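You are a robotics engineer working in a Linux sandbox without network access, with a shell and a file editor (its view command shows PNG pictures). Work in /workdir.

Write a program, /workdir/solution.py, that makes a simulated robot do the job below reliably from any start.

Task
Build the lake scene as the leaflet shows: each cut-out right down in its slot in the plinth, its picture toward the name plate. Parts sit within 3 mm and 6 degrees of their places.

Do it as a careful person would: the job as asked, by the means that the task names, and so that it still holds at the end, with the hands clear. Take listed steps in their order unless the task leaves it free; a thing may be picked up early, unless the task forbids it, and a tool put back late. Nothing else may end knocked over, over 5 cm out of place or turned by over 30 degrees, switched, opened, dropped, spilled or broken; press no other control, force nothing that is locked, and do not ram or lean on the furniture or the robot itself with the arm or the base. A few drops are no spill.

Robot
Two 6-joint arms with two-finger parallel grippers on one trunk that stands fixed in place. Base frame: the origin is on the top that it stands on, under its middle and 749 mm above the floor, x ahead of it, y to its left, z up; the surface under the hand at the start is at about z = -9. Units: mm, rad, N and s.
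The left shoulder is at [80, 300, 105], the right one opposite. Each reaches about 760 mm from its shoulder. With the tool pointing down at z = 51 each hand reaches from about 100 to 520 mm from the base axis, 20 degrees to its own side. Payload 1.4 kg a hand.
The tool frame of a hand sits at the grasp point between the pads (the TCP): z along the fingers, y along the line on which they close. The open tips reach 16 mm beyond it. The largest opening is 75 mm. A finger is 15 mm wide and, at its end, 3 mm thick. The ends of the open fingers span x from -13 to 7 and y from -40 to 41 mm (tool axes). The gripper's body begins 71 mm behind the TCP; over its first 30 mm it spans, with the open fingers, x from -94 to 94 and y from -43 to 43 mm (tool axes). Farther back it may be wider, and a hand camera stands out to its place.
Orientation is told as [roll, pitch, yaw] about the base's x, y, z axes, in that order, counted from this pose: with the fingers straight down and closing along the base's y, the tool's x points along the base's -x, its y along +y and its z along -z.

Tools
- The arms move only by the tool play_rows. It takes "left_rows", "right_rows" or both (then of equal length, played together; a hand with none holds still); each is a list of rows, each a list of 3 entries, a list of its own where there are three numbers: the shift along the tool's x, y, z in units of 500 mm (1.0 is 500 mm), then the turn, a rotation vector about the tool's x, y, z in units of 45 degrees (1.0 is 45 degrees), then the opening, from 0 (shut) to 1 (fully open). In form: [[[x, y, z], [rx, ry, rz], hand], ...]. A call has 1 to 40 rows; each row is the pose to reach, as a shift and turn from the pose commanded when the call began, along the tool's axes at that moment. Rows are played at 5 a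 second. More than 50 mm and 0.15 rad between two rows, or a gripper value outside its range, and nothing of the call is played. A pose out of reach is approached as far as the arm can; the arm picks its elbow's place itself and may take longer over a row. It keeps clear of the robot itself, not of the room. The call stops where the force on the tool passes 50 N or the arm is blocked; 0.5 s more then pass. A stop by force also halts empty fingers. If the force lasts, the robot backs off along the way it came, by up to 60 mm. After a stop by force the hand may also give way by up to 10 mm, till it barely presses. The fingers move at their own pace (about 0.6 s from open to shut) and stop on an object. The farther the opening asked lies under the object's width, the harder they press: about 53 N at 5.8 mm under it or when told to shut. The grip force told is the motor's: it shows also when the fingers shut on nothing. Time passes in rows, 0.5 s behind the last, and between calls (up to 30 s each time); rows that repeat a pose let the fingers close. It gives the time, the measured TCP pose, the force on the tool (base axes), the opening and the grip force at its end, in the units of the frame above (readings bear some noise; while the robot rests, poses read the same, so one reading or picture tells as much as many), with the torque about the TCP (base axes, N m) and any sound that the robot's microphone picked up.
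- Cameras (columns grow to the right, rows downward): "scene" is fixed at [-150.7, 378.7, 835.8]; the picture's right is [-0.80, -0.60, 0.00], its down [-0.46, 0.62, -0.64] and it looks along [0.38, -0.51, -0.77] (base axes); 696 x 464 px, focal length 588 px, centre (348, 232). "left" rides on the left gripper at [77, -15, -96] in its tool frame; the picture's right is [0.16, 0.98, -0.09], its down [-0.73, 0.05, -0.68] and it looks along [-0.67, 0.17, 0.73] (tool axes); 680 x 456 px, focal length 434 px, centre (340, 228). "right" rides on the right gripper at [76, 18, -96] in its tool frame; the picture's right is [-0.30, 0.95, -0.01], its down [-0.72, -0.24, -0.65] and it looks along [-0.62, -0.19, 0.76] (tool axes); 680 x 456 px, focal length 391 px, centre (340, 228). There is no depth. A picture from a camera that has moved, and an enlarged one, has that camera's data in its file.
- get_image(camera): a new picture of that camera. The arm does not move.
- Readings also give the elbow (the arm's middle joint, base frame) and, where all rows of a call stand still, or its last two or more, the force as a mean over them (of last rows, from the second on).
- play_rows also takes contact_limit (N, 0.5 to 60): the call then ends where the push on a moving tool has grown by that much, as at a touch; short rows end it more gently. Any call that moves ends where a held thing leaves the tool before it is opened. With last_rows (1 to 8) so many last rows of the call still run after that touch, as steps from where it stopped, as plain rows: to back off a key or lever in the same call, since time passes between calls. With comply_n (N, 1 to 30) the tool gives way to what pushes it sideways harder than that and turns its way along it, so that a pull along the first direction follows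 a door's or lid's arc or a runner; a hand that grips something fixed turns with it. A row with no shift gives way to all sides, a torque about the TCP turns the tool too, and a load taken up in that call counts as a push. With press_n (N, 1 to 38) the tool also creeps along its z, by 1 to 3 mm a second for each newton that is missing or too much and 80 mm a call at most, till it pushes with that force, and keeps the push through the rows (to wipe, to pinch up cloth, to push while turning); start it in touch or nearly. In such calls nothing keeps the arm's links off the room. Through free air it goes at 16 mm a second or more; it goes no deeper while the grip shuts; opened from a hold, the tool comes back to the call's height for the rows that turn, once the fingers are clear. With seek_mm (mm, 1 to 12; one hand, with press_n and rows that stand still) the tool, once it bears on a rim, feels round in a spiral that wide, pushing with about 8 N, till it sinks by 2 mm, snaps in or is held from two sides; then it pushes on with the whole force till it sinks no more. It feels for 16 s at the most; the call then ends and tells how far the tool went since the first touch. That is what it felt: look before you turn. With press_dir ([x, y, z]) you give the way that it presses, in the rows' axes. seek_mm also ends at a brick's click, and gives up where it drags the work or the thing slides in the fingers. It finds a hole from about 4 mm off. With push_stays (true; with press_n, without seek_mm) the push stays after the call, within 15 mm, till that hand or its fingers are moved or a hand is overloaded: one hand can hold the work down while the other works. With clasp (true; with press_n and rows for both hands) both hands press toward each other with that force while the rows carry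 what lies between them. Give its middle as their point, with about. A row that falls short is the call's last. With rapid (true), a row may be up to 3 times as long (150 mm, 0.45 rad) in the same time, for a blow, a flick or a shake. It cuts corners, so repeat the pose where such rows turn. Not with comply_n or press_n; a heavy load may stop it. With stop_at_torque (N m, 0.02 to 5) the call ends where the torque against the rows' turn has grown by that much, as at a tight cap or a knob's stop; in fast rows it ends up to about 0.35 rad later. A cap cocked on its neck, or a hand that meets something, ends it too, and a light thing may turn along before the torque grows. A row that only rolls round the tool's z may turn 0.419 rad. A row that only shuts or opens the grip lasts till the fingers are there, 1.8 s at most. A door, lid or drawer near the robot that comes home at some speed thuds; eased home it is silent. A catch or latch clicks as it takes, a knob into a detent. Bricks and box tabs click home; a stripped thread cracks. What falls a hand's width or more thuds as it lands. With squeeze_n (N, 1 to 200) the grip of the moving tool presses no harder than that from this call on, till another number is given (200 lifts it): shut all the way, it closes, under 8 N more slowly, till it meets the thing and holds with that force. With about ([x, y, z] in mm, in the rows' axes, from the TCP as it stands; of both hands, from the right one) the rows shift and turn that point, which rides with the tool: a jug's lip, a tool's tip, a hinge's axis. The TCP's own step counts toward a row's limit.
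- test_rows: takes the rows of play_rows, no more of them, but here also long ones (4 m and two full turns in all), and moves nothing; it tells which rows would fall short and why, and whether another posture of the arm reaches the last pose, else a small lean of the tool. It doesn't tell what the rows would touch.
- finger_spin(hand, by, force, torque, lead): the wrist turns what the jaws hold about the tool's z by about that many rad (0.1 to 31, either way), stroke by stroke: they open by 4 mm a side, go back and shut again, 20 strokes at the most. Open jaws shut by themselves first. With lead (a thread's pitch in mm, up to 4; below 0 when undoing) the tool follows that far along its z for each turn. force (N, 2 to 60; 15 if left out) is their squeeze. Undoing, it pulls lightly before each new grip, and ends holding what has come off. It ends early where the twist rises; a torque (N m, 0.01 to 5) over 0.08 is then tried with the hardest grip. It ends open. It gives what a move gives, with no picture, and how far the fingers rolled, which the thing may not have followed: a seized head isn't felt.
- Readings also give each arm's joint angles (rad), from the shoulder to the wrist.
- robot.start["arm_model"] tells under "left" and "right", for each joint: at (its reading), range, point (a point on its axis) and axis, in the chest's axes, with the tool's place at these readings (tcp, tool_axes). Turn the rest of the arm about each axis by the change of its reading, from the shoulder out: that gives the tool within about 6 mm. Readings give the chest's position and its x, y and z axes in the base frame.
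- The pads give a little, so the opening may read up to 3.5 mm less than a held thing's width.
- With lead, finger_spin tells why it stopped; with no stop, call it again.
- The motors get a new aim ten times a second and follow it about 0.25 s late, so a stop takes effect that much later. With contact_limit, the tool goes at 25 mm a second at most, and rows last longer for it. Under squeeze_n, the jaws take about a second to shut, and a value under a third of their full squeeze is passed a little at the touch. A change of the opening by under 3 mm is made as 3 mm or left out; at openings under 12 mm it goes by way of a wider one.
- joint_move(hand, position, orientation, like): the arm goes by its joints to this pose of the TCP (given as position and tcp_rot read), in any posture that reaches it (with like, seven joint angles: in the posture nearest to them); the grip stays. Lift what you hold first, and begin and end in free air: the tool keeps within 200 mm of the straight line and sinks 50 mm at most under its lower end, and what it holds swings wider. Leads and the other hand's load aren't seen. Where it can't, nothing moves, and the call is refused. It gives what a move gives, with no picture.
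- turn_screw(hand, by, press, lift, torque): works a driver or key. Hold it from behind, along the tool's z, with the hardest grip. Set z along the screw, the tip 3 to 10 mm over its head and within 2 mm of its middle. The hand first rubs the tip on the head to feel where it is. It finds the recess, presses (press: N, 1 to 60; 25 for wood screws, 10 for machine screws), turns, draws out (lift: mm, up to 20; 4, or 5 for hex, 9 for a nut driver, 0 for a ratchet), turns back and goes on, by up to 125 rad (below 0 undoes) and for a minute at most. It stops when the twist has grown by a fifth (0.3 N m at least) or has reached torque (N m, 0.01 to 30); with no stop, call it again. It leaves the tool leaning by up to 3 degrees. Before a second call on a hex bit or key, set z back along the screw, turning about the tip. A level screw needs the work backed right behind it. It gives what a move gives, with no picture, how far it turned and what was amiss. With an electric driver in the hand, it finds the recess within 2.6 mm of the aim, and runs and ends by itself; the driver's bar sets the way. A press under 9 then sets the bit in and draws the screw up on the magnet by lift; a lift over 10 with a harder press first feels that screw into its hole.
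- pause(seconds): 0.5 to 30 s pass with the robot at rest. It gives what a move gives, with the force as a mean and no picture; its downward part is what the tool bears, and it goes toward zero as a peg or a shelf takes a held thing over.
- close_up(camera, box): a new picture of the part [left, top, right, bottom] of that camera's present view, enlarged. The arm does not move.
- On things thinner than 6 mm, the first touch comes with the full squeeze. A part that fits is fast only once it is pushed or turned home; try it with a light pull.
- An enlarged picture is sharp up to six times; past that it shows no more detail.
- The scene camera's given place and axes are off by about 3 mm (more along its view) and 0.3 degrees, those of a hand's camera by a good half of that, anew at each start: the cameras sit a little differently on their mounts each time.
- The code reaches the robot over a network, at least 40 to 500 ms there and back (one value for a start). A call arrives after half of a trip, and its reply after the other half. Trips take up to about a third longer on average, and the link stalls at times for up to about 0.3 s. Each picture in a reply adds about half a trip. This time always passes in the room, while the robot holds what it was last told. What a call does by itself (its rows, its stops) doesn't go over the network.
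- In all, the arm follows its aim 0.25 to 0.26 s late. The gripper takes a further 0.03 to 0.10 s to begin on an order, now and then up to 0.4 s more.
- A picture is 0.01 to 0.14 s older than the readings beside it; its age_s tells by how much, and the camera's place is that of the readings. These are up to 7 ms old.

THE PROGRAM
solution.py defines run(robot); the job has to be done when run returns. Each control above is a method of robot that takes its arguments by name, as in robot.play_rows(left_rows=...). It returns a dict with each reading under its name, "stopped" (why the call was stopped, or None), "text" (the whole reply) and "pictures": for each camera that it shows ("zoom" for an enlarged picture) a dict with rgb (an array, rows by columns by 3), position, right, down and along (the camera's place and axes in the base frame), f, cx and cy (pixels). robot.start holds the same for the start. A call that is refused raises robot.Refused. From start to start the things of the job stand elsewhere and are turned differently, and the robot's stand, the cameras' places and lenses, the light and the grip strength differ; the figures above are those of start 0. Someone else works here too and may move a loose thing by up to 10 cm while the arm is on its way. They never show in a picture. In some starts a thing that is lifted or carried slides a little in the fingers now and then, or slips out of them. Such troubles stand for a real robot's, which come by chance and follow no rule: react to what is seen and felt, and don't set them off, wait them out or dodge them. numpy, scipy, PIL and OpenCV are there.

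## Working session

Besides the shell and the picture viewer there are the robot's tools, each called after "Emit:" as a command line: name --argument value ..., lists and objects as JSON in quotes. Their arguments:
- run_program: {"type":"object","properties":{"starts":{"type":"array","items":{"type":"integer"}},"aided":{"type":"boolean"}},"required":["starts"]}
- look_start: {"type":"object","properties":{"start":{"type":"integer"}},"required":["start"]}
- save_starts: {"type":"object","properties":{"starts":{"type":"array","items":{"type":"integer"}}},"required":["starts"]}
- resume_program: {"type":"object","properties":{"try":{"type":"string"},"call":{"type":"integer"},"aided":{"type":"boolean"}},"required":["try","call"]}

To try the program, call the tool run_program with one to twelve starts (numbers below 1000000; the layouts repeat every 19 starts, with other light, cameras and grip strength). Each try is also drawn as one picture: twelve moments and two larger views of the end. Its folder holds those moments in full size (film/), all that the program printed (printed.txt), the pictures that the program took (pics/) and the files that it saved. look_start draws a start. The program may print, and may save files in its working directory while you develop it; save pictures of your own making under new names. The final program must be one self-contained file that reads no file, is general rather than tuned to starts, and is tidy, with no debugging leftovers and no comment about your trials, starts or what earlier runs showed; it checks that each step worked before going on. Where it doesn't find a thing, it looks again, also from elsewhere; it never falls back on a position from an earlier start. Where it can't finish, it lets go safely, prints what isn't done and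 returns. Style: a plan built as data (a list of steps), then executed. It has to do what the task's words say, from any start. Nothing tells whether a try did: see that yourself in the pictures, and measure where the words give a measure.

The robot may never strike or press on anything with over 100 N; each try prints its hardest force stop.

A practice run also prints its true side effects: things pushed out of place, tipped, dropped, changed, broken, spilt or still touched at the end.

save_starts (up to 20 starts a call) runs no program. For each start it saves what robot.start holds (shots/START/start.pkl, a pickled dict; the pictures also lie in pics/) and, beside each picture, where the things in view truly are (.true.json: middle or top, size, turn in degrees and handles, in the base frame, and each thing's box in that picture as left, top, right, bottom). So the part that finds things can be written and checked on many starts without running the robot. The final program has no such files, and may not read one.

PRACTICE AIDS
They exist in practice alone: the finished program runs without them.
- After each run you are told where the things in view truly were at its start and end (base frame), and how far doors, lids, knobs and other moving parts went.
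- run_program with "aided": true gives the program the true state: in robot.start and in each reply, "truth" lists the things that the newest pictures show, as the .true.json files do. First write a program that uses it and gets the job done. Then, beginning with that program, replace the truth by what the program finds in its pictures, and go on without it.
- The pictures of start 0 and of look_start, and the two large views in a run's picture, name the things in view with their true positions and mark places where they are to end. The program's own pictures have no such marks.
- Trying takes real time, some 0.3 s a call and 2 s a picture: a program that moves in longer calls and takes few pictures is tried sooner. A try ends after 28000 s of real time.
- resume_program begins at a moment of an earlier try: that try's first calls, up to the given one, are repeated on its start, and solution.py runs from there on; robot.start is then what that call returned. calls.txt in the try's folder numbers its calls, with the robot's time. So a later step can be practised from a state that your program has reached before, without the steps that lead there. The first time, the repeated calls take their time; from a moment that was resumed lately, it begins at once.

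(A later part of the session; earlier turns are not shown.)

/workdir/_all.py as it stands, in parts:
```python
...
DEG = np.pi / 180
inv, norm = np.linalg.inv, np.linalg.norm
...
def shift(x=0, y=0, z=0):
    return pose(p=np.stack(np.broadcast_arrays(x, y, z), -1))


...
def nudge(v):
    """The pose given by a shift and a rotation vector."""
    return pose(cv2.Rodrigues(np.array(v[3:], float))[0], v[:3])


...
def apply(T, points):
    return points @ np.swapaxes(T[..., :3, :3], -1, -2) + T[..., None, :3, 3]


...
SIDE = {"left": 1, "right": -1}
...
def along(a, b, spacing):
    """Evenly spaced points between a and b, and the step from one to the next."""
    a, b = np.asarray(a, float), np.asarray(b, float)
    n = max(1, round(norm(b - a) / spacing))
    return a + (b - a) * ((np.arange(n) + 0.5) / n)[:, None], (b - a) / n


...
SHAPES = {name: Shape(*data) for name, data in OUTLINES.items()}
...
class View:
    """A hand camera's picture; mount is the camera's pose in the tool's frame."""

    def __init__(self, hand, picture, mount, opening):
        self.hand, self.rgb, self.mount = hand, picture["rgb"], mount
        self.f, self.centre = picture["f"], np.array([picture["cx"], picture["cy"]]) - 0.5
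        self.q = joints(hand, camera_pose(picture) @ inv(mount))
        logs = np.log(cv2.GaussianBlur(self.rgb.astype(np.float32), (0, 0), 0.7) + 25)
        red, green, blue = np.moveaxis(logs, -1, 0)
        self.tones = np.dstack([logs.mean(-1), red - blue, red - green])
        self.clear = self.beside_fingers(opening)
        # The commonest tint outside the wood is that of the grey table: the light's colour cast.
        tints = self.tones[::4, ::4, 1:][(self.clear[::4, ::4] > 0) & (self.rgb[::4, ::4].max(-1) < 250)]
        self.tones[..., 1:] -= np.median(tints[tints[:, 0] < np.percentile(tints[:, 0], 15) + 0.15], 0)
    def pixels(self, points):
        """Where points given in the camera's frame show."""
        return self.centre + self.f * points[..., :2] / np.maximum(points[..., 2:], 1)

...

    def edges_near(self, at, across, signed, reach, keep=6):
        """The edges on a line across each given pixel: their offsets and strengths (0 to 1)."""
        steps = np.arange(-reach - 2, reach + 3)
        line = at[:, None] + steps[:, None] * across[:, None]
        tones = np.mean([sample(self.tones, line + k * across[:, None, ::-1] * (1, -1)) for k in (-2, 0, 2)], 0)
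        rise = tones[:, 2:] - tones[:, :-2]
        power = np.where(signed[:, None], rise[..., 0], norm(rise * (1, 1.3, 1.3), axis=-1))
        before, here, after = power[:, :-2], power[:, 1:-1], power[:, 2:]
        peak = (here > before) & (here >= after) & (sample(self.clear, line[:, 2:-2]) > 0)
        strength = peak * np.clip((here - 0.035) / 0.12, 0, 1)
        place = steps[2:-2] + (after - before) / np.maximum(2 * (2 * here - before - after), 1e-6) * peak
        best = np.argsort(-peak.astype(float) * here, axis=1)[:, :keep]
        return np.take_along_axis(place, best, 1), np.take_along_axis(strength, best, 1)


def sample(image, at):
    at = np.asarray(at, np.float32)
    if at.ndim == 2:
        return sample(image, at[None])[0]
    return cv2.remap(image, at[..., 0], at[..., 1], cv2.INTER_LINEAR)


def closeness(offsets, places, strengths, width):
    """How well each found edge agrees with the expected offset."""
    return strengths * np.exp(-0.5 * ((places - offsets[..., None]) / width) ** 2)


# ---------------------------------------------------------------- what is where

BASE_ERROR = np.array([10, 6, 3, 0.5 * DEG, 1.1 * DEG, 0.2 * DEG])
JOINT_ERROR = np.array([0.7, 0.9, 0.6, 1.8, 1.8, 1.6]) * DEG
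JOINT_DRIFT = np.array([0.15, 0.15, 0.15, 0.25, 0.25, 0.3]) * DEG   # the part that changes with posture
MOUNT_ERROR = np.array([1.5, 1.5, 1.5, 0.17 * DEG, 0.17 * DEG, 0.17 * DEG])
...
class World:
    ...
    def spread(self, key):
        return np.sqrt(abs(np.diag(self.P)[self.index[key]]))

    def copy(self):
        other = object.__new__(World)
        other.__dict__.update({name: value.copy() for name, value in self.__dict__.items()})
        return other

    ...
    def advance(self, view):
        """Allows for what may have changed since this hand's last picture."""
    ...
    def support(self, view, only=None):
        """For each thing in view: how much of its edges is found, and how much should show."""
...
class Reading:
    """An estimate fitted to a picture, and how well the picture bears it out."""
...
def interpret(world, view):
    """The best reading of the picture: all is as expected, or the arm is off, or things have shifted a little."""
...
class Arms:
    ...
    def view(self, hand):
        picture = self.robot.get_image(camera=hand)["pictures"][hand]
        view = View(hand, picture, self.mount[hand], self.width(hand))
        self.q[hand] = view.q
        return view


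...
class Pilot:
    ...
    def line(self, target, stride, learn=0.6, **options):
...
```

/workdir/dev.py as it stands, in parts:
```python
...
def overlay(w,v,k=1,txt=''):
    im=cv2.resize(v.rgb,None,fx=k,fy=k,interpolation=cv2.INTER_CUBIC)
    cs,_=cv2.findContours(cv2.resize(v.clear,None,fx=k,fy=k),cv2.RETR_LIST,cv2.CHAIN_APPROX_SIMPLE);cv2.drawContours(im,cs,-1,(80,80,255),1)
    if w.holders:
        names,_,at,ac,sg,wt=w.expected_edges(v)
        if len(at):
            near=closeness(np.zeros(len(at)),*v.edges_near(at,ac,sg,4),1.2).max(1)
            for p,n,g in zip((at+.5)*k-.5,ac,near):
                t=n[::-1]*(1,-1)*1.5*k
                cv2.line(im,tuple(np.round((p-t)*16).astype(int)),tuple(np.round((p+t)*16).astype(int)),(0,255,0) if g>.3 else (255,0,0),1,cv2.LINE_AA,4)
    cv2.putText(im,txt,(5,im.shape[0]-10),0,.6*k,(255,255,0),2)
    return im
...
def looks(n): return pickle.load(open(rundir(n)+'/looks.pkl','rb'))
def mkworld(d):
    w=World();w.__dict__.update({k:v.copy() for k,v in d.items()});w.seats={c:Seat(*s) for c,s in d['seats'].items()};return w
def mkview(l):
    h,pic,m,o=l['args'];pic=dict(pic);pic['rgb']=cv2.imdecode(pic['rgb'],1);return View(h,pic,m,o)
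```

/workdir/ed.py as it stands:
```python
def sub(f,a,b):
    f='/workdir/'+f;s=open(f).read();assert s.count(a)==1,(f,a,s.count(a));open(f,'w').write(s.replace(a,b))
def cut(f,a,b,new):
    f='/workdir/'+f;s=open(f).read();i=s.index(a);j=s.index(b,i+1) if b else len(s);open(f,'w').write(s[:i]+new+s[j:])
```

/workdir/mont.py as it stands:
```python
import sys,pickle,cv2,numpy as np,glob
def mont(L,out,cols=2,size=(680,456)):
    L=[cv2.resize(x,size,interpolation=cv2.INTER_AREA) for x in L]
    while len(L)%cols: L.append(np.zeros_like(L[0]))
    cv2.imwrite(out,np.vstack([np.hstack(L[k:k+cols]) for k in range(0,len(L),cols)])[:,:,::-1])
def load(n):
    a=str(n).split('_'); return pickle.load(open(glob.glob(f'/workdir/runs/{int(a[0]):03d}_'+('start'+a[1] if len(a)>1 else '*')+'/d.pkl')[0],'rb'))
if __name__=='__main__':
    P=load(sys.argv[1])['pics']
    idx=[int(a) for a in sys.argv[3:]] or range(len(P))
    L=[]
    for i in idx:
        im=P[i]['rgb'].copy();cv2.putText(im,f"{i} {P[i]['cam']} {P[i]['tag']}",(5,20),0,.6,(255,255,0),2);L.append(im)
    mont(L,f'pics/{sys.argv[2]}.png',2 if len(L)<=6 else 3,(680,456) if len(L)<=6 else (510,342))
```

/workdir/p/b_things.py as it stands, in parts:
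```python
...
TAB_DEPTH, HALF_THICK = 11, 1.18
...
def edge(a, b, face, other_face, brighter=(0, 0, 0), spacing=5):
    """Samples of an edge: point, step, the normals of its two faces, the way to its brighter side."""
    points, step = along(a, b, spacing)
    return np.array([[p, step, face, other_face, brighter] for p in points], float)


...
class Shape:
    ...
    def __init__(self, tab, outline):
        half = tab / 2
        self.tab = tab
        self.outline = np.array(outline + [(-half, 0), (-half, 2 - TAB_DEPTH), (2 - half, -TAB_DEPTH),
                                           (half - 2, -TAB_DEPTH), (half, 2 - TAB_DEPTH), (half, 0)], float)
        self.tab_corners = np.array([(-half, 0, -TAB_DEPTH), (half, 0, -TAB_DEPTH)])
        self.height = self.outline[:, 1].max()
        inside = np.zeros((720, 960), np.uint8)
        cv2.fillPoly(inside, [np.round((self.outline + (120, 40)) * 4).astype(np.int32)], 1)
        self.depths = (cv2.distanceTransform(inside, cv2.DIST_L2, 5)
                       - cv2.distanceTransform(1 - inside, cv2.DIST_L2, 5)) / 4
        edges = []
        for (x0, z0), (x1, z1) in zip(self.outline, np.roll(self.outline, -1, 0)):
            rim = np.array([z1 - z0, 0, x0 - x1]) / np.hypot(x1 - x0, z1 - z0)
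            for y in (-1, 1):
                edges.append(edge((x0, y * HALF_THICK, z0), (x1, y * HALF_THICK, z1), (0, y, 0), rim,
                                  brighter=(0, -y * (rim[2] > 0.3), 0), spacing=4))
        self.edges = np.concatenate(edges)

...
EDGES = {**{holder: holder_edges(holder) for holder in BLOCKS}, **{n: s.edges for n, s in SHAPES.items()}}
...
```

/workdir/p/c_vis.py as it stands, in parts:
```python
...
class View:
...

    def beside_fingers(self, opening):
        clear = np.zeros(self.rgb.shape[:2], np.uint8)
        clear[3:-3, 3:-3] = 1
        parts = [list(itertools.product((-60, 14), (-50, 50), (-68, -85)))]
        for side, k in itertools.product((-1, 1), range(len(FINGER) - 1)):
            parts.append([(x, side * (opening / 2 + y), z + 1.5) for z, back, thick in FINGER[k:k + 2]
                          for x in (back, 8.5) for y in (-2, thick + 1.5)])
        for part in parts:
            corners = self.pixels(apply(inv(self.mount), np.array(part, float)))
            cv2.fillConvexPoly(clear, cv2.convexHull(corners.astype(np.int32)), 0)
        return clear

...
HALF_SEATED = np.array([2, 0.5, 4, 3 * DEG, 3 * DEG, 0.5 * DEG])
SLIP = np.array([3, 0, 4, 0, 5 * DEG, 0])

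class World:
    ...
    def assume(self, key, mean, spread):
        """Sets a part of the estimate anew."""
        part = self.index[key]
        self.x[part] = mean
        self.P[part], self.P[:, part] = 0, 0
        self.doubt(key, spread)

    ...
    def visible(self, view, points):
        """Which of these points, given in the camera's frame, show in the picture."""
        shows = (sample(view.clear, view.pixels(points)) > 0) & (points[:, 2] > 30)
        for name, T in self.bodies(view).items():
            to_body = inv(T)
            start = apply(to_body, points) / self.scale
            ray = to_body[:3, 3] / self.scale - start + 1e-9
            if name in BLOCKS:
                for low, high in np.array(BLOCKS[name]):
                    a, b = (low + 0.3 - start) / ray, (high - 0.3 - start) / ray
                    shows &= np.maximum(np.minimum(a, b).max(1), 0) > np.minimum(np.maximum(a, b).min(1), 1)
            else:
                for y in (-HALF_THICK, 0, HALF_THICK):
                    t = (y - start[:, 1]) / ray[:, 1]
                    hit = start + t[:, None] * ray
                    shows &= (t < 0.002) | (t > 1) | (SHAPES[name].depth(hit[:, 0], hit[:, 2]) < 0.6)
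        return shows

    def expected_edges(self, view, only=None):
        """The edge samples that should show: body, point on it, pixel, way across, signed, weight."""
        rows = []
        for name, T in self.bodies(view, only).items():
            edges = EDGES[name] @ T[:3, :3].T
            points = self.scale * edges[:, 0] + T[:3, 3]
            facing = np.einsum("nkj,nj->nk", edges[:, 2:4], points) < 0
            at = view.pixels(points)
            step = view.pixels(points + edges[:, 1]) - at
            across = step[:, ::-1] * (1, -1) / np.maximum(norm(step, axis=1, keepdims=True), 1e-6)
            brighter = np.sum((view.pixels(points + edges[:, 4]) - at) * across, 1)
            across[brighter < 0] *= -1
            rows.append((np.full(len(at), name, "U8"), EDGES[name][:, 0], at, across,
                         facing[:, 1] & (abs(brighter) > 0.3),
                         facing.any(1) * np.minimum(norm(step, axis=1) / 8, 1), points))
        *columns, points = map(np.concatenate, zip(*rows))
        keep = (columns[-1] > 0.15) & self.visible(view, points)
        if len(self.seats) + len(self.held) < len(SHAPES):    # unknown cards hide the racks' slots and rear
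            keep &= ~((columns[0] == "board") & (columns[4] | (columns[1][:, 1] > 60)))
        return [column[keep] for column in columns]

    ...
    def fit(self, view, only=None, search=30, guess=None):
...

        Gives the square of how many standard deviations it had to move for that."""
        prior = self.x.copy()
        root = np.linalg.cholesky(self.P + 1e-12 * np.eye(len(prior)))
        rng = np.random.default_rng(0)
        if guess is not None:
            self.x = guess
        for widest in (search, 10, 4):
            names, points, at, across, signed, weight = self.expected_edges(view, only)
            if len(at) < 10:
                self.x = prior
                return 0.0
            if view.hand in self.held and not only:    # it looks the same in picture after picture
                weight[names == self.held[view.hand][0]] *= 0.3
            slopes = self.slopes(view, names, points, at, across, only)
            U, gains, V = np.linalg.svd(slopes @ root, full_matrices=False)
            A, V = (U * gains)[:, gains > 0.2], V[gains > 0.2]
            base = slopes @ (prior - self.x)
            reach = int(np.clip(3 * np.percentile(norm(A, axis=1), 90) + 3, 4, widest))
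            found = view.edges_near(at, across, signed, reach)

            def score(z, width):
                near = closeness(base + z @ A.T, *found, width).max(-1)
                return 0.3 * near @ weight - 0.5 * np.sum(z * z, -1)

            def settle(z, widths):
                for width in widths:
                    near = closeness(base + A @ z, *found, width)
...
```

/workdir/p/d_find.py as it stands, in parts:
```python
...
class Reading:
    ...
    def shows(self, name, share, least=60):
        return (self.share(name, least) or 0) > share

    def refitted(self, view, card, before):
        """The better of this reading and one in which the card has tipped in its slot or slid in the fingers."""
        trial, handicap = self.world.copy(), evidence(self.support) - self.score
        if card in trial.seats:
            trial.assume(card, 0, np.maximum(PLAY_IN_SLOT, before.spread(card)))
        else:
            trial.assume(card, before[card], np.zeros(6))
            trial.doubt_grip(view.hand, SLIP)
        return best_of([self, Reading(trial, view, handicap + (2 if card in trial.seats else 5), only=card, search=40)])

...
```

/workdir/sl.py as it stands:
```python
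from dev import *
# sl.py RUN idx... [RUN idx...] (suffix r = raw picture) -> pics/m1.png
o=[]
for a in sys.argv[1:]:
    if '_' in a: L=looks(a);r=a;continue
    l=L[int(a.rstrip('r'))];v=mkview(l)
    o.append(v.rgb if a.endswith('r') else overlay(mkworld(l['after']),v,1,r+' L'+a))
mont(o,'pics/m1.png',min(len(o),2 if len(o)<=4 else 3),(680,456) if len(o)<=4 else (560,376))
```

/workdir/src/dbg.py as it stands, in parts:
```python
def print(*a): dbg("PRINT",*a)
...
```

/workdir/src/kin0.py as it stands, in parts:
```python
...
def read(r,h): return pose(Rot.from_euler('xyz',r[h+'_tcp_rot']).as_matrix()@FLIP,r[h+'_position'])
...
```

View /workdir/pics/m1.png

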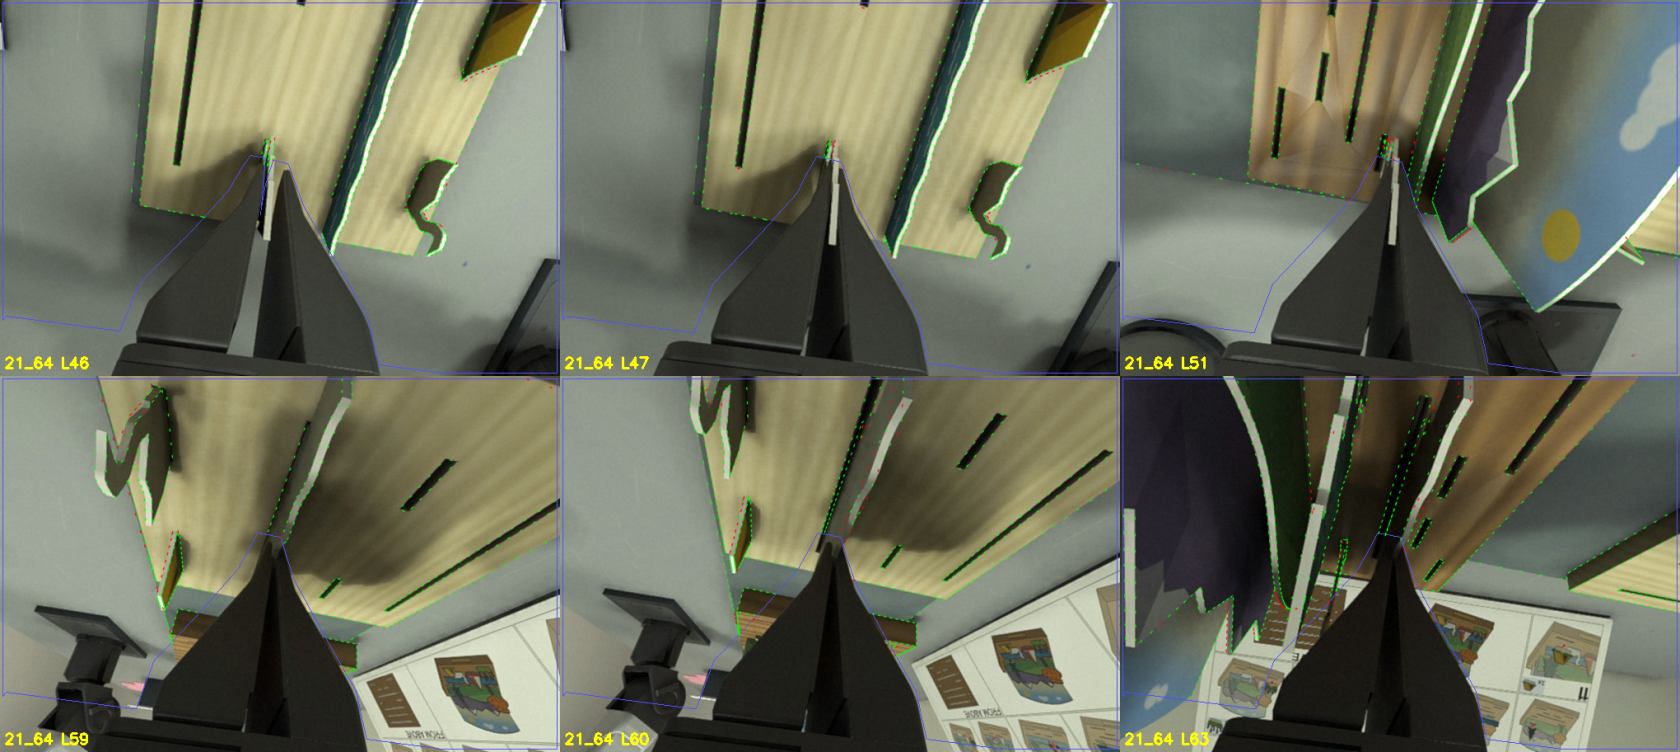

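```bash
cd /workdir && cat > t_f.py <<'E'
from dev import *
import os
cases=[]
for d in sorted(glob.glob('runs/02[01]*')):
    L=pickle.load(open(d+'/looks.pkl','rb'));w=mkworld(L[-1]['after'])
    for h in SIDE:
        ls=[l for l in L[:14] if l['args'][0]==h and l['args'][3]<.2]
        cases.append((d[5:],h,[dict(args=l['args']) for l in ls],w[h,'mount'].copy(),w.spread((h,'mount'))))
pickle.dump(cases,open('fcases.pkl','wb'))
E
python3 t_f.py; cat > t_f2.py <<'E'
from dev import *
C=pickle.load(open('fcases.pkl','rb'));o=[]
for H in SIDE:
    acc=[]
    for d,h,ls,m,sp in C:
        if h!=H or sp[1]>.5 or '64' in d: continue
        ims=[]
        for l in ls:
            v=mkview(l);y,z=np.meshgrid(np.arange(-35,35,.1),np.arange(25,-65,-.1))
            p=apply(inv(v.mount@nudge(m)),np.stack([0*y+7,y,z],-1));ims.append(sample(v.rgb,v.pixels(p)).astype(float))
        acc.append(np.mean(ims,0))
    im=np.clip(np.mean(acc,0)*2,0,255).astype(np.uint8)
    for k in range(-30,31,10): cv2.line(im,(350+k*10,0),(350+k*10,12),(255,0,0));cv2.putText(im,str(k),(340+k*10,26),0,.4,(255,0,0))
    for k in range(20,-61,-10): cv2.line(im,(0,250-k*10),(12,250-k*10),(255,0,0));cv2.putText(im,str(k),(15,254-k*10),0,.4,(255,0,0))
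    o.append(im);print(len(acc))
cv2.imwrite('pics/m1.png',np.hstack(o)[...,::-1])
print(np.std([m for d,h,ls,m,sp in C if sp[1]<.5],0)/[1,1,1,DEG,DEG,DEG],np.median([sp for d,h,ls,m,sp in C],0))
E
python3 t_f2.py
```

```text
20
15
[1.1  0.73 1.59 0.09 0.1  0.12] [0.18 0.39 0.52 0.   0.   0.  ]
```

View /workdir/pics/m1.png

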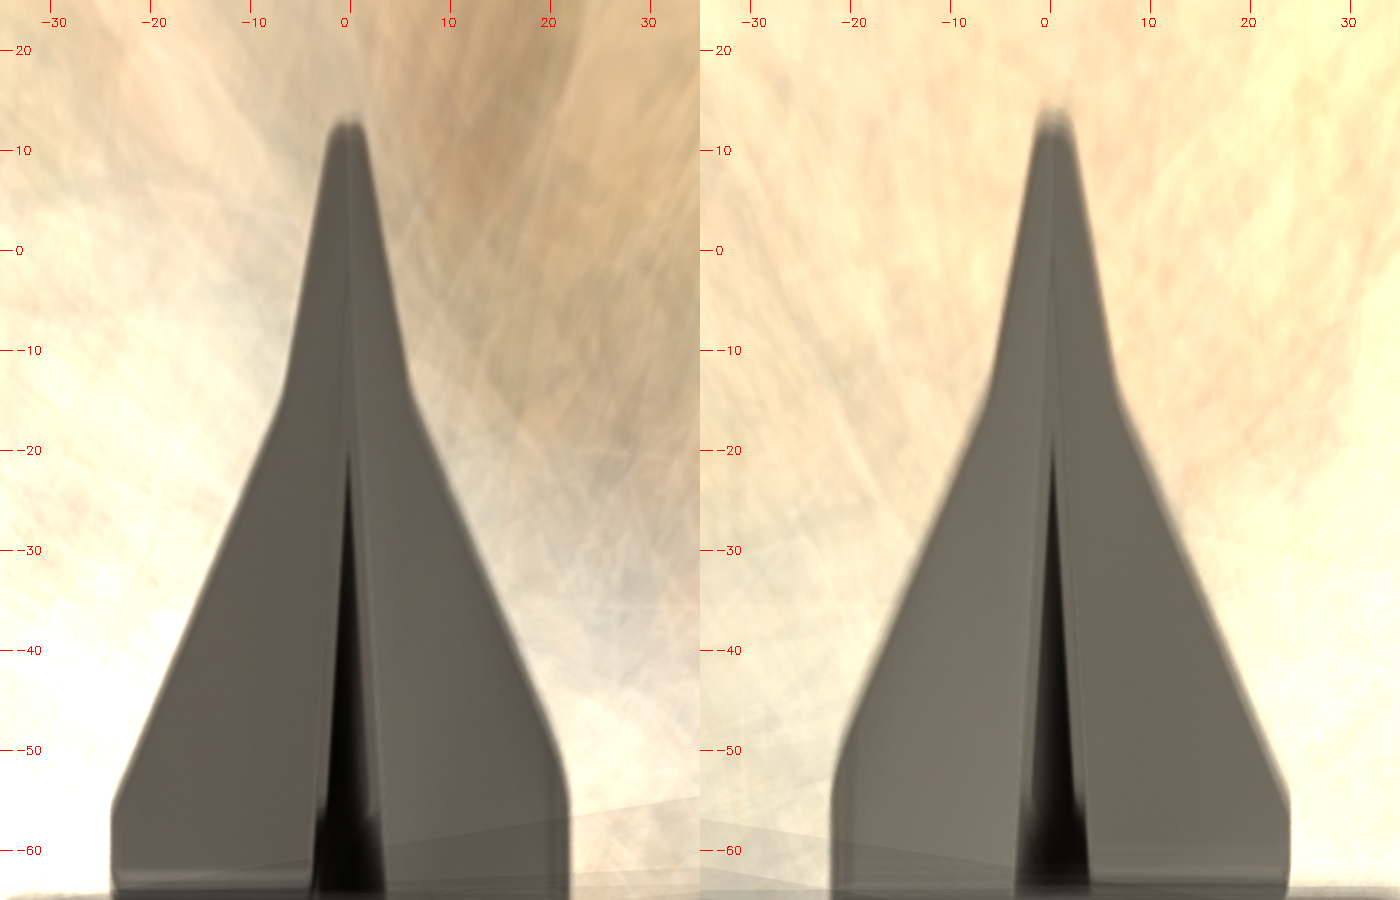

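```bash
cd /workdir && python3 - <<'E'
from ed import *
f='p/c_vis.py'
sub(f,'''    """A hand camera's picture; mount is the camera's pose in the tool's frame."""

    def __init__(self, hand, picture, mount, opening):
        self.hand, self.rgb, self.mount = hand, picture["rgb"], mount
''','''    """A hand camera's picture. The camera sits by error off mount, its stated pose in the tool's frame."""

    def __init__(self, hand, picture, mount, opening, error=(0, 0, 0)):
        self.hand, self.rgb, self.mount = hand, picture["rgb"], mount @ shift(*error)
''')
sub(f,'''def edges_near(self, at, across, signed, reach, keep=6):''','''def edges_near(self, at, across, signed, reach, on_fingers=False):''')
sub(f,'''& (sample(self.clear, line[:, 2:-2]) > 0)''','''& (on_fingers | (sample(self.clear, line[:, 2:-2]) > 0))''')
sub(f,'[:, :keep]','[:, :6]')
sub(f,'''np.take_along_axis(strength, best, 1)

''','''np.take_along_axis(strength, best, 1)

    def mount_error(self):
        """The camera's shift at which the shut fingers' outline fits best, and the share of it that is found."""
        half = np.array(FINGER_OUTLINE)
        corners = np.r_[half[::-1] * (1, -1, 1), half]
        points = apply(inv(self.mount), np.concatenate([along(a, b, 1.2)[0] for a, b in zip(corners, corners[1:])]))
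        at = self.pixels(points)
        across = np.gradient(at, axis=0)[:, ::-1] * (1, -1)
        across /= norm(across, axis=1, keepdims=True)
        found = self.edges_near(at, across, np.ones(len(at), bool), 36, on_fingers=True)
        rng, error = np.random.default_rng(0), np.zeros(3)
        for spread in np.geomspace(2.5, 0.1, 8):
            trials = error + spread * rng.normal(size=(500, 3))
            offsets = np.sum((self.pixels(points - trials[:, None]) - at) * across, -1)
            shares = closeness(offsets, *found, 1 + spread).max(-1).mean(-1)
            error = trials[shares.argmax()]
        return error, shares.max()

''')
sub('p/a_geo.py','''PAD = ''','''FINGER_OUTLINE = [(4.5, 1.8, 16), (3, 6.9, -10), (2.3, 24.5, -52.5), (2.3, 24.5, -60)]    # as its camera sees it
PAD = ''')
E
cat > t_f3.py <<'E'
from dev import *
import _all
from scipy.optimize import least_squares
C=pickle.load(open('fcases.pkl','rb'))
V=[(d,h,[mkview(l) for l in ls[:3]],m,sp) for d,h,ls,m,sp in C]
def pts(half,ns):
    c=np.r_[half[::-1]*(1,-1,1),half]
    return np.concatenate([a+(b-a)*((np.arange(n)+.5)/n)[:,None] for a,b,n in zip(c,c[1:],ns)])
for it in range(3):
    half=np.array(_all.FINGER_OUTLINE);c=np.r_[half[::-1]*(1,-1,1),half];ns=[len(along(a,b,1.2)[0]) for a,b in zip(c,c[1:])]
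    R=[[v.mount_error() for v in vs] for d,h,vs,m,sp in V];obs=[];D=[]
    for (d,h,vs,m,sp),r in zip(V,R):
        for v,(e,s) in zip(vs,r):
            at=v.pixels(apply(inv(v.mount),pts(half,ns))-e);ac=np.gradient(at,axis=0)[:,::-1]*(1,-1);ac/=norm(ac,axis=1,keepdims=True)
            p,st=v.edges_near(at,ac,np.ones(len(at),bool),4,True);obs.append((v,e,at+ac*p[:,:1],ac,st[:,0]))
        e=np.median([x[0] for x in r],0)
        D.append((inv(shift(*e))@inv(v.mount)@(0,0,15,1)-inv(nudge(m))@inv(v.mount)@(0,0,15,1))[:3])
    E=np.array([[x[0] for x in r[:2]] for r in R]);print('share',np.percentile([x[1] for r in R for x in r],[0,5,50]),'mean e',E.mean((0,1)),'sd',E.std((0,1)),'repeat',np.std(E[:,0]-E[:,1],0)/1.41,abs(E[:,0]-E[:,1]).max(0),'vs ekf',np.mean(D,0),np.std(D,0))
    def res(x): return np.r_[np.concatenate([st*np.sum((v.pixels(apply(inv(v.mount),pts(x.reshape(-1,3),ns))-e+E.mean((0,1)))-t)*ac,1) for v,e,t,ac,st in obs]),(x-half.ravel())*3]
    _all.FINGER_OUTLINE=least_squares(res,half.ravel(),loss='soft_l1',max_nfev=8).x.reshape(-1,3);print(_all.FINGER_OUTLINE.round(1).tolist())
for (d,h,vs,m,sp),r,dd in zip(V,R,D):
    if abs(dd[0])>.5 or '64' in d: print(d,h,r[0],dd)
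E
python3 t_f3.py
```

```text
share [0.38 0.58 0.78] mean e [-0.35  1.17 -1.13] sd [1.6  0.99 3.14] repeat [0.11 0.24 2.13] [0.55 1.14 8.26] vs ekf [ 0.07 -0.59  1.79] [0.57 0.8  2.68]
[[2.9, 1.7, 19.9], [3.3, 6.8, -8.7], [2.3, 24.5, -50.3], [0.5, 25.1, -54.3]]
share [0.41 0.67 0.88] mean e [-0.32  0.04 -0.68] sd [1.6  0.92 2.02] repeat [0.07 0.12 1.24] [0.34 0.44 4.34] vs ekf [0.05 0.52 1.19] [0.58 0.83 1.23]
[[2.8, 1.7, 20.1], [3.1, 6.8, -8.6], [2.4, 24.1, -49.3], [0.0, 25.5, -48.5]]
share [0.4  0.66 0.89] mean e [-0.34 -0.03  0.53] sd [1.61 0.88 2.  ] repeat [0.08 0.17 1.53] [0.41 1.01 6.3 ] vs ekf [ 0.07  0.61 -0.14] [0.6  0.77 1.75]
[[2.7, 1.7, 20.2], [2.9, 6.8, -8.2], [2.6, 23.8, -48.9], [-0.1, 25.0, -49.5]]
020_start47 left (array([-3.29,  0.64, -0.08]), np.float64(0.9030793497359012)) [1.01 0.82 1.96]
020_start47 right (array([-0.46, -0.46,  0.64]), np.float64(0.9283200695192337)) [-0.58 -0.1   1.07]
020_start50 right (array([ 1.21, -0.56, -0.99]), np.float64(0.9231445411614334)) [-0.58 -0.19 -2.66]
020_start52 right (array([ 1.17,  1.22, -0.83]), np.float64(0.9312207717907766)) [-0.56 -1.16  0.33]
020_start55 left (array([-1.38, -1.19, -0.32]), np.float64(0.8828978230217404)) [1.08 0.5  2.89]
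020_start57 right (array([ 2.04, -0.23,  4.04]), np.float64(0.8921011143288511)) [-0.65  0.45  0.89]
020_start59 left (array([-2.2 , -0.97,  3.41]), np.float64(0.9177873524345354)) [0.52 0.38 1.33]
020_start61 right (array([ 0.51, -0.23,  1.49]), np.float64(0.9067360256244441)) [-0.52  0.87  1.11]
020_start62 right (array([-0.54, -0.81, -1.17]), np.float64(0.8725990233557777)) [-0.56  0.32 -2.19]
021_start63 left (array([-3.06,  0.36,  0.86]), np.float64(0.8818697747526735)) [ 0.78  0.98 -0.5 ]
021_start64 left (array([-3.5 , -0.32,  2.53]), np.float64(0.9019380730665746)) [ 2.13  2.07 -0.08]
021_start64 right (array([ 0.2 , -0.89,  1.57]), np.float64(0.870012557113139)) [-0.52  0.55  0.19]
021_start65 left (array([-0.29, -1.47,  0.65]), np.float64(0.8622157104367355)) [ 0.71  1.25 -1.69]
021_start66 left (array([-3.11, -1.62,  1.94]), np.float64(0.8792881026356483)) [ 0.69  2.07 -1.42]
021_start67 left (array([-2.33, -1.33,  1.41]), np.float64(0.9249818902924013)) [ 0.6   0.92 -0.52]
021_start67 right (array([-0.2 , -0.56,  0.33]), np.float64(0.9125166177963471)) [-0.73  0.48 -1.94]
021_start68 left (array([0.24, 0.02, 2.2 ]), np.float64(0.9056606307349253)) [ 0.78  1.26 -1.39]
021_start69 left (array([-0.7 ,  0.56,  4.69]), np.float64(0.8967284555672397)) [ 0.74  0.95 -1.03]
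021_start69 right (array([ 1.27,  0.65, -0.3 ]), np.float64(0.8679253447295566)) [-0.62 -0.37 -1.35]
021_start70 right (array([ 2.45,  1.15, -2.23]), np.float64(0.8925131479857789)) [-0.7  -1.29  3.07]
021_start71 right (array([ 1.15,  0.76, -1.45]), np.float64(0.8833020672590383)) [-0.65 -1.34  0.56]
021_start72 left (array([0.37, 0.07, 1.24]), np.float64(0.941460274844567)) [ 0.51  0.95 -1.58]
021_start73 left (array([-2.63, -0.3 ,  1.35]), np.float64(0.8020331436072886)) [ 0.72  0.55 -1.05]
021_start74 left (array([-1.62, -0.38,  2.72]), np.float64(0.9498864701302926)) [ 0.52  0.75 -0.41]
```

```bash
cd /workdir && python3 - <<'E'
from ed import *
f='p/c_vis.py'
sub(f,'''        for spread in np.geomspace(2.5, 0.1, 8):
            trials = error + spread * rng.normal(size=(500, 3))
            offsets = np.sum((self.pixels(points - trials[:, None]) - at) * across, -1)
            shares = closeness(offsets, *found, 1 + spread).max(-1).mean(-1)
            error = trials[shares.argmax()]''','''        for spread in np.geomspace(2.5, 0.05, 10):
            trials = error + np.minimum(spread * np.array([1, 2, 6]), 2.5) * rng.normal(size=(500, 3))
            offsets = np.sum((self.pixels(points - trials[:, None]) - at) * across, -1)
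            shares = closeness(offsets, *found, 1 + spread).max(-1).mean(-1)
            error = trials[np.argmax(shares - 0.002 * np.sum(trials ** 2, 1))]''')
sub('p/a_geo.py','[(4.5, 1.8, 16), (3, 6.9, -10), (2.3, 24.5, -52.5), (2.3, 24.5, -60)]','[(5.3, 1.7, 15.5), (5.5, 6.6, -13), (3, 21, -43)]')
sub('t_f3.py','obs.append((v,e,','obs.append((v,m if sp[1]<.5 and "64" not in d else None,')
sub('t_f3.py','apply(inv(v.mount),pts(x.reshape(-1,3),ns))-e+E.mean((0,1)))-t)*ac,1) for v,e,t,ac,st in obs]','apply(inv(v.mount@nudge(e)),pts(x.reshape(-1,3),ns)))-t)*ac,1) for v,e,t,ac,st in obs if e is not None]')
sub('t_f3.py',"abs(dd[0])>.5","abs(dd[0])>.4 or r[0][1]<.65")
E
python3 t_f3.py
```

```text
share [0.33 0.57 0.79] mean e [-0.29  0.7   0.11] sd [1.37 0.82 0.85] repeat [0.06 0.12 0.55] [0.27 0.47 2.38] vs ekf [ 0.02 -0.11  0.26] [0.29 0.74 1.1 ]
[[5.5, 1.7, 15.0], [5.4, 6.6, -12.0], [16.9, -40.3, 79.4]]
share [0.14 0.17 0.24] mean e [-0.34  0.56  0.22] sd [1.44 1.28 0.34] repeat [0.4  1.14 0.32] [2.01 5.49 1.15] vs ekf [0.03 0.04 0.19] [0.27 0.71 1.53]
[[5.4, 1.6, 15.0], [5.5, 6.5, -11.5], [17.3, -42.1, 82.0]]
share [0.13 0.17 0.23] mean e [-0.4   0.57  0.18] sd [1.45 1.28 0.34] repeat [0.7  1.14 0.29] [5.72 5.41 1.18] vs ekf [0.03 0.   0.21] [0.27 0.69 1.52]
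[[5.4, 1.6, 15.0], [5.5, 6.4, -10.8], [17.6, -43.1, 82.7]]
020_start47 left (array([-2.46,  1.72,  0.05]), np.float64(0.2278304569784012)) [0.13 0.26 0.89]
020_start47 right (array([-1.16,  0.12,  0.17]), np.float64(0.21601814757163135)) [ 0.14 -0.74  1.54]
020_start49 left (array([0.55, 0.43, 0.07]), np.float64(0.2515149158860302)) [-0.43  0.27 -3.51]
020_start49 right (array([-1.51,  0.3 ,  0.38]), np.float64(0.2616542467312317)) [0.02 1.39 0.18]
020_start50 left (array([-1.26, -2.  ,  0.2 ]), np.float64(0.24785884494940086)) [-0.2   1.63  0.86]
020_start50 right (array([ 0.82, -0.17, -0.35]), np.float64(0.25331084374792984)) [-0.18 -0.58 -2.88]
020_start52 left (array([-1.68,  1.59,  0.39]), np.float64(0.212972602039622)) [-0.15 -0.32  1.09]
020_start52 right (array([0.33, 1.17, 0.72]), np.float64(0.2372131680370316)) [ 0.17 -1.47  1.03]
020_start53 left (array([-1.95,  1.03,  0.21]), np.float64(0.211955624780024)) [-0.14 -0.16 -1.43]
020_start53 right (array([2.39, 0.38, 0.07]), np.float64(0.21394883761598646)) [-0.    0.55  0.95]
020_start55 left (array([-0.58, -0.16,  0.16]), np.float64(0.22176309770094463)) [ 0.28 -0.4   2.41]
020_start55 right (array([0.38, 1.51, 0.48]), np.float64(0.23618422883408782)) [ 0.05 -0.25 -0.12]
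020_start56 left (array([0.99, 0.59, 0.15]), np.float64(0.2522691951380811)) [-0.21  0.46 -0.18]
020_start56 right (array([0.22, 1.17, 0.34]), np.float64(0.20469939320948927)) [0.09 0.41 1.65]
020_start57 left (array([0.45, 0.93, 0.31]), np.float64(0.23122086934935712)) [-0.16 -0.95  1.44]
020_start57 right (array([1.26, 0.49, 0.18]), np.float64(0.24128748619863258)) [ 0.1   0.21 -0.81]
020_start58 left (array([-1.66,  0.18, -0.  ]), np.float64(0.19777820641654628)) [-0.17  0.91  0.94]
020_start58 right (array([-0.51, -0.8 , -0.22]), np.float64(0.2749091919217773)) [ 0.08  0.15 -0.86]
020_start59 left (array([-1.55, -0.38,  0.07]), np.float64(0.2309546561715004)) [-0.02 -0.24  0.24]
020_start59 right (array([1.4 , 1.83, 0.41]), np.float64(0.2410655781701973)) [-0.09 -0.98  0.91]
020_start61 left (array([1.42, 0.48, 0.31]), np.float64(0.2339209817322864)) [0.01 0.22 3.43]
020_start61 right (array([-0.08,  0.46,  0.07]), np.float64(0.21195489140015297)) [-0.01  0.37  1.44]
020_start62 left (array([-2.17,  1.62,  0.25]), np.float64(0.19268868578176465)) [ 0.09  0.06 -2.06]
020_start62 right (array([-1.28, -0.42, -0.23]), np.float64(0.2154914112851052)) [ 0.12 -0.24 -1.66]
021_start63 left (array([-2.3 ,  1.1 ,  0.58]), np.float64(0.23144062698091375)) [ 0.07  0.21 -0.02]
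021_start63 right (array([0.79, 0.02, 0.74]), np.float64(0.26488952884579375)) [ 0.15 -0.46 -1.31]
021_start64 left (array([-2.98,  0.76,  0.01]), np.float64(0.23293014795023778)) [1.61 1.08 2.59]
021_start64 right (array([-0.29, -0.06, -0.03]), np.float64(0.21906542057109635)) [-0.02 -0.37  1.67]
021_start65 left (array([-1.05,  4.14,  0.3 ]), np.float64(0.313582039905918)) [ 0.33 -0.52 -0.81]
021_start65 right (array([-1.41, -0.19, -0.33]), np.float64(0.24857076840003248)) [ 0.01  1.21 -1.29]
021_start66 left (array([-2.37, -0.7 ,  0.02]), np.float64(0.20272282483160095)) [-0.06  1.14  0.51]
021_start66 right (array([-0.38, -0.  ,  0.02]), np.float64(0.22248376622835855)) [ 0.02 -0.05 -0.92]
021_start67 left (array([-1.73, -0.48, -0.17]), np.float64(0.2607679459155083)) [-0.    0.2   1.06]
021_start67 right (array([-0.84, -0.  , -0.13]), np.float64(0.2803204361590946)) [-0.04 -0.19 -1.29]
021_start68 left (array([1.03, 0.94, 0.55]), np.float64(0.22184799794458906)) [-0.01  0.34  0.79]
021_start68 right (array([-0.35,  1.88,  0.33]), np.float64(0.19380170172838443)) [-0.03  0.1  -0.38]
021_start69 left (array([0.21, 1.17, 1.25]), np.float64(0.25617638313895025)) [-0.09  0.03  1.8 ]
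021_start69 right (array([0.83, 1.2 , 0.07]), np.float64(0.22958095495244182)) [-0.16 -0.92 -1.74]
021_start70 left (array([0.82, 1.44, 0.7 ]), np.float64(0.17919055756108418)) [-0.06  0.06  3.34]
021_start70 right (array([1.97, 1.27, 0.21]), np.float64(0.2572181495733126)) [-0.22 -1.42  0.62]
021_start71 left (array([-0.86, -0.19, -0.01]), np.float64(0.21850455837788602)) [-0.15  0.42 -0.2 ]
021_start71 right (array([ 0.39,  0.9 , -0.34]), np.float64(0.20594704612519096)) [ 0.11 -1.42 -0.88]
021_start72 left (array([0.79, 0.48, 0.46]), np.float64(0.25629646312762805)) [ 0.01  0.54 -0.4 ]
021_start72 right (array([1.21, 1.31, 0.26]), np.float64(0.21612784451316217)) [0.07 0.07 0.28]
021_start73 left (array([-2.04,  0.15,  0.26]), np.float64(0.21216190514326824)) [0.13 0.1  0.04]
021_start73 right (array([-0.72,  1.53,  0.43]), np.float64(0.20992447945209441)) [ 0.27 -0.82 -2.16]
021_start74 left (array([-1.2 ,  0.63,  0.13]), np.float64(0.2569016143389688)) [ 0.1  -0.19  2.17]
021_start74 right (array([ 1.35,  0.28, -0.18]), np.float64(0.23513217293308317)) [0.02 0.52 1.28]
```

```bash
cd /workdir && python3 - <<'E'
from ed import *
sub('t_f3.py',"(x-half.ravel())*3]","(x-half.ravel())*np.r_[[3]*8,3000]]")
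sub('t_f3.py',"abs(dd[0])>.4 or r[0][1]<.65","abs(dd[0])>.45 or r[0][1]<.6")
E
python3 t_f3.py | head -16
```

```text
share [0.33 0.57 0.79] mean e [-0.29  0.7   0.11] sd [1.37 0.82 0.85] repeat [0.06 0.12 0.55] [0.27 0.47 2.38] vs ekf [ 0.02 -0.11  0.26] [0.29 0.74 1.1 ]
[[5.4, 1.7, 15.1], [5.5, 6.6, -12.5], [6.0, 19.0, -43.0]]
share [0.36 0.64 0.92] mean e [-0.3   0.74 -0.34] sd [1.29 0.84 0.84] repeat [0.04 0.08 0.52] [0.22 0.24 2.35] vs ekf [ 0.04 -0.17  0.82] [0.26 0.74 1.08]
[[5.4, 1.7, 15.1], [5.5, 6.6, -12.3], [5.9, 19.1, -43.0]]
share [0.36 0.65 0.92] mean e [-0.3   0.68 -0.09] sd [1.29 0.83 0.84] repeat [0.04 0.08 0.52] [0.23 0.23 2.2 ] vs ekf [ 0.04 -0.12  0.53] [0.26 0.74 1.08]
[[5.4, 1.7, 15.0], [5.5, 6.6, -12.3], [5.9, 19.1, -43.0]]
021_start64 left (array([-2.97,  0.4 ,  1.35]), np.float64(0.9066239227205323)) [1.57 1.35 1.76]
021_start64 right (array([-0.25, -0.11,  0.18]), np.float64(0.8905059910457565)) [-0.06 -0.2   1.31]
```

```bash
cd /workdir && cat > t_s0.py <<'E'
from dev import *
import re
cases=[]
for d in sorted(glob.glob('runs/02[01]*')):
    if '64' in d: continue
    L=pickle.load(open(d+'/looks.pkl','rb'));n=0
    for l in open(d+'/log.txt'):
        if l.startswith('== pick'): n=0;card=l.split()[2]
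        m=re.search(r'L(\d+) .*grip \[(.*?)\] true\[(.*?)\]t(\d+)/(\d+)',l)
        if m:
            n+=1
            if n==2 or n==1 and '63' in d: cases.append((d[5:],int(m[1]),card,L[int(m[1])],np.array(m[2].split(),float),np.array(m[3].split(),float)))
pickle.dump(cases,open('scases.pkl','wb'));print(len(cases))
E
python3 t_s0.py; cat > t_s.py <<'E'
from dev import *
from multiprocessing import Pool
cv2.setNumThreads(1)
C=pickle.load(open('scases.pkl','rb'))
def f(c):
    d,k,card,l,g,e=c;v=mkview(l);w=mkworld(l['before']);w.advance(v);r=interpret(w,v)
    a,b=r.support.get(card,(0,1));r0=Reading(w,v,search=45);a0,b0=r0.support.get(card,(0,1))
    return d,k,card,g[2]+e[2],r.world[card]/[1,1,1,DEG,DEG,DEG],a/b,b,a0/b0
with Pool(2) as p: R=p.map(f,C)
for d,k,card,z,g,s,b,s0 in R:
    if z<-2 or abs(g).max()>1.2: print(d,k,card,f'true z {z:.1f}',g[::2].round(1),f'{s0:.2f}>{s:.2f}/{b:.0f}')
print(*[f"{c}:{np.mean([r[5] for r in R if r[2]==c]):.2f},{np.min([r[5] for r in R if r[2]==c]):.2f}/{np.mean([r[6] for r in R if r[2]==c]):.0f}" for c in SHAPES])
E
export OMP_NUM_THREADS=1 OPENBLAS_NUM_THREADS=1; time python3 t_s.py; python3 sl.py 20_56 84 85 21_65 111 112 102 103
```

```text
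257
020_start52 13 sky true z 0.2 [ 5.4  5.4 -3.2] 0.44>0.67/40
020_start55 22 mountain true z -2.1 [-0.1  0.   0. ] 0.77>0.77/57
020_start56 85 reed true z -4.2 [ 0.1 -0.  -0. ] 0.72>0.72/19
021_start63 13 sky true z -3.7 [ 0.1 -2.9 -0.4] 0.59>0.84/42
021_start63 112 reed true z -3.9 [ 0.1 -0.  -0. ] 0.63>0.63/16
021_start65 14 sky true z -3.1 [-2.4 -2.8  1.4] 0.68>0.85/35
021_start65 103 swan true z -2.3 [ 0. -0.  0.] 0.61>0.61/12
021_start65 112 reed true z -3.7 [ 0.1 -0.   0. ] 0.57>0.57/16
sky:0.82,0.58/40 mountain:0.87,0.70/51 hill:0.92,0.72/43 maple:0.83,0.67/55 pine:0.73,0.59/50 lake:0.92,0.72/44 boat:0.85,0.61/23 swan:0.79,0.58/15 reed:0.75,0.57/17 tent:0.82,0.47/26
real	0m41.994s
user	1m21.436s
sys	0m0.647s
```

View /workdir/pics/m1.png

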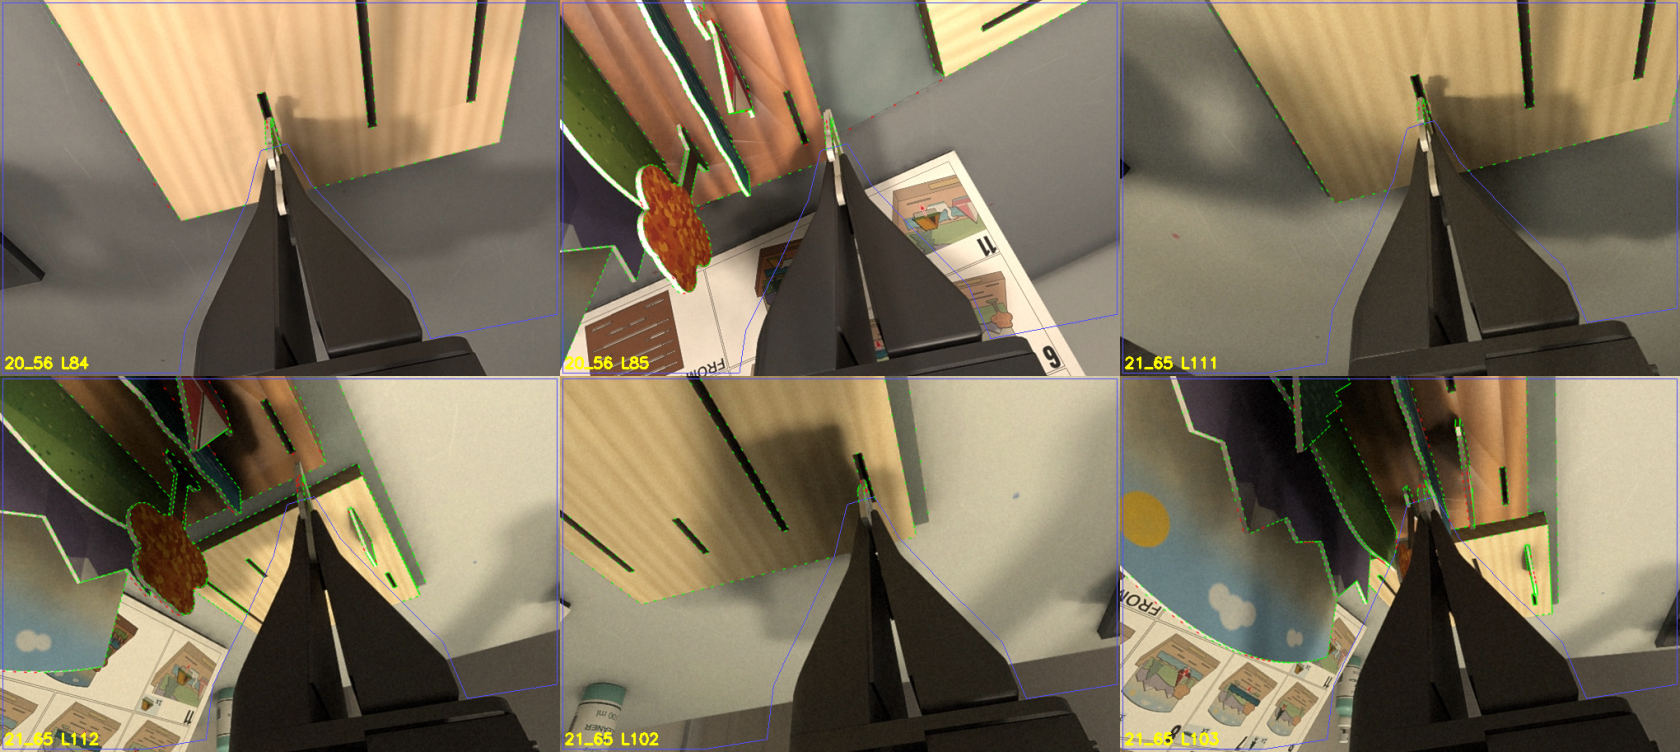

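```bash
cd /workdir && cp -r p p_bak21 && python3 - <<'E'
from ed import *
f='p/c_vis.py'
sub(f,'''    def beside_fingers(self, opening):''','''    def shows(self, at, before_fingers):
        """Whether what lies at these pixels, before the fingers or beyond them, can be seen."""
        within = np.all((at > 3) & (at < np.subtract(self.clear.shape[::-1], 4)), -1)
        return within & before_fingers | (sample(self.clear, at) > 0)

    def before_fingers(self, points):
        return apply(self.mount, points)[..., 0] > 6

    def beside_fingers(self, opening):''')
sub(f,'reach, on_fingers=False):','reach):')
sub(f,'def edges_near(self, at, across, signed, ','def edges_near(self, at, across, signed, in_front, ')
sub(f,'(on_fingers | (sample(self.clear, line[:, 2:-2]) > 0))','self.shows(line[:, 2:-2], in_front[:, None])')
sub(f,'np.ones(len(at), bool), 36, on_fingers=True)','*np.ones((2, len(at)), bool), 36)')
sub(f,'(sample(view.clear, view.pixels(points)) > 0) & (points[:, 2] > 30)','view.shows(view.pixels(points), view.before_fingers(points)) & (points[:, 2] > 30)')
sub(f,'way across, signed, weight','way across, signed, before the fingers, weight')
sub(f,'''                         facing[:, 1] & (abs(brighter) > 0.3),
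                         facing.any(1) * np.minimum''','''                         facing[:, 1] & (abs(brighter) > 0.3), view.before_fingers(points),
                         np.where(rounded, facing.sum(1) == 1, facing.any(1)) * np.minimum''')
sub(f,'''            at = view.pixels(points)
            step =''','''            rounded = (name in SHAPES) & (EDGES[name][:, 1, 1] != 0)    # these show only as an outline
            at = view.pixels(points)
            step =''')
s=open(f).read().replace('names, points, at, across, signed, weight =','names, points, at, across, *kinds, weight =').replace('edges_near(at, across, signed, ','edges_near(at, across, *kinds, ');open(f,'w').write(s)
f='p/b_things.py'
cut(f,'''        for (x0, z0), (x1, z1) in zip(self.outline''','''        self.edges = np''','''        ends = np.roll(self.outline, -1, 0)
        rims = np.insert((ends - self.outline)[:, ::-1] * (1, -1), 1, 0, axis=1)
        rims /= norm(rims, axis=1, keepdims=True)
        for (x0, z0), (x1, z1), last_rim, rim in zip(self.outline, ends, np.roll(rims, 1, 0), rims):
            for y in (-1, 1):
                edges.append(edge((x0, y * HALF_THICK, z0), (x1, y * HALF_THICK, z1), (0, y, 0), rim,
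                                  brighter=(0, -y * (rim[2] > 0.3), 0), spacing=4))
            if np.cross(rim, last_rim)[1] > 0:
                edges.append(edge((x0, -HALF_THICK, z0), (x0, HALF_THICK, z0), last_rim, rim))
''')
sub('dev.py','names,_,at,ac,sg,wt=','names,_,at,ac,*sg,wt=');sub('dev.py','at,ac,sg,4)','at,ac,*sg,4)')
sub('p/d_find.py','trial.assume(card, before[card], np.zeros(6))','trial.assume(card, before[card] * (before[card][2] < 1) - (0, 0, 3, 0, 0, 0), np.zeros(6))')
sub('p/c_vis.py','SLIP = np.array([3, 0, 4, 0, 5 * DEG, 0])','SLIP = np.array([2, 0, 2, 0, 4 * DEG, 0])')
E
export OMP_NUM_THREADS=1 OPENBLAS_NUM_THREADS=1; time python3 t_s.py
```

```text
020_start55 22 mountain true z -2.1 [-0.1  0.   0. ] 0.75>0.75/63
020_start56 85 reed true z -4.2 [ 2.1 -4.  -2.8] 0.64>0.80/55
021_start63 13 sky true z -3.7 [ 1.5 -3.6 -0.9] 0.49>0.73/51
021_start63 112 reed true z -3.9 [ 0.9 -3.8 -1.3] 0.66>0.90/40
021_start65 14 sky true z -3.1 [-1.3 -3.1  0.8] 0.56>0.75/46
021_start65 103 swan true z -2.3 [ 0. -0.  0.] 0.48>0.48/22
021_start65 112 reed true z -3.7 [ 1.7 -3.1 -0.7] 0.61>0.74/45
sky:0.78,0.40/50 mountain:0.86,0.71/57 hill:0.91,0.74/49 maple:0.84,0.68/66 pine:0.74,0.61/68 lake:0.91,0.67/51 boat:0.87,0.65/34 swan:0.75,0.48/34 reed:0.78,0.54/43 tent:0.83,0.49/35
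real	0m43.098s
user	1m23.672s
sys	0m0.671s
```

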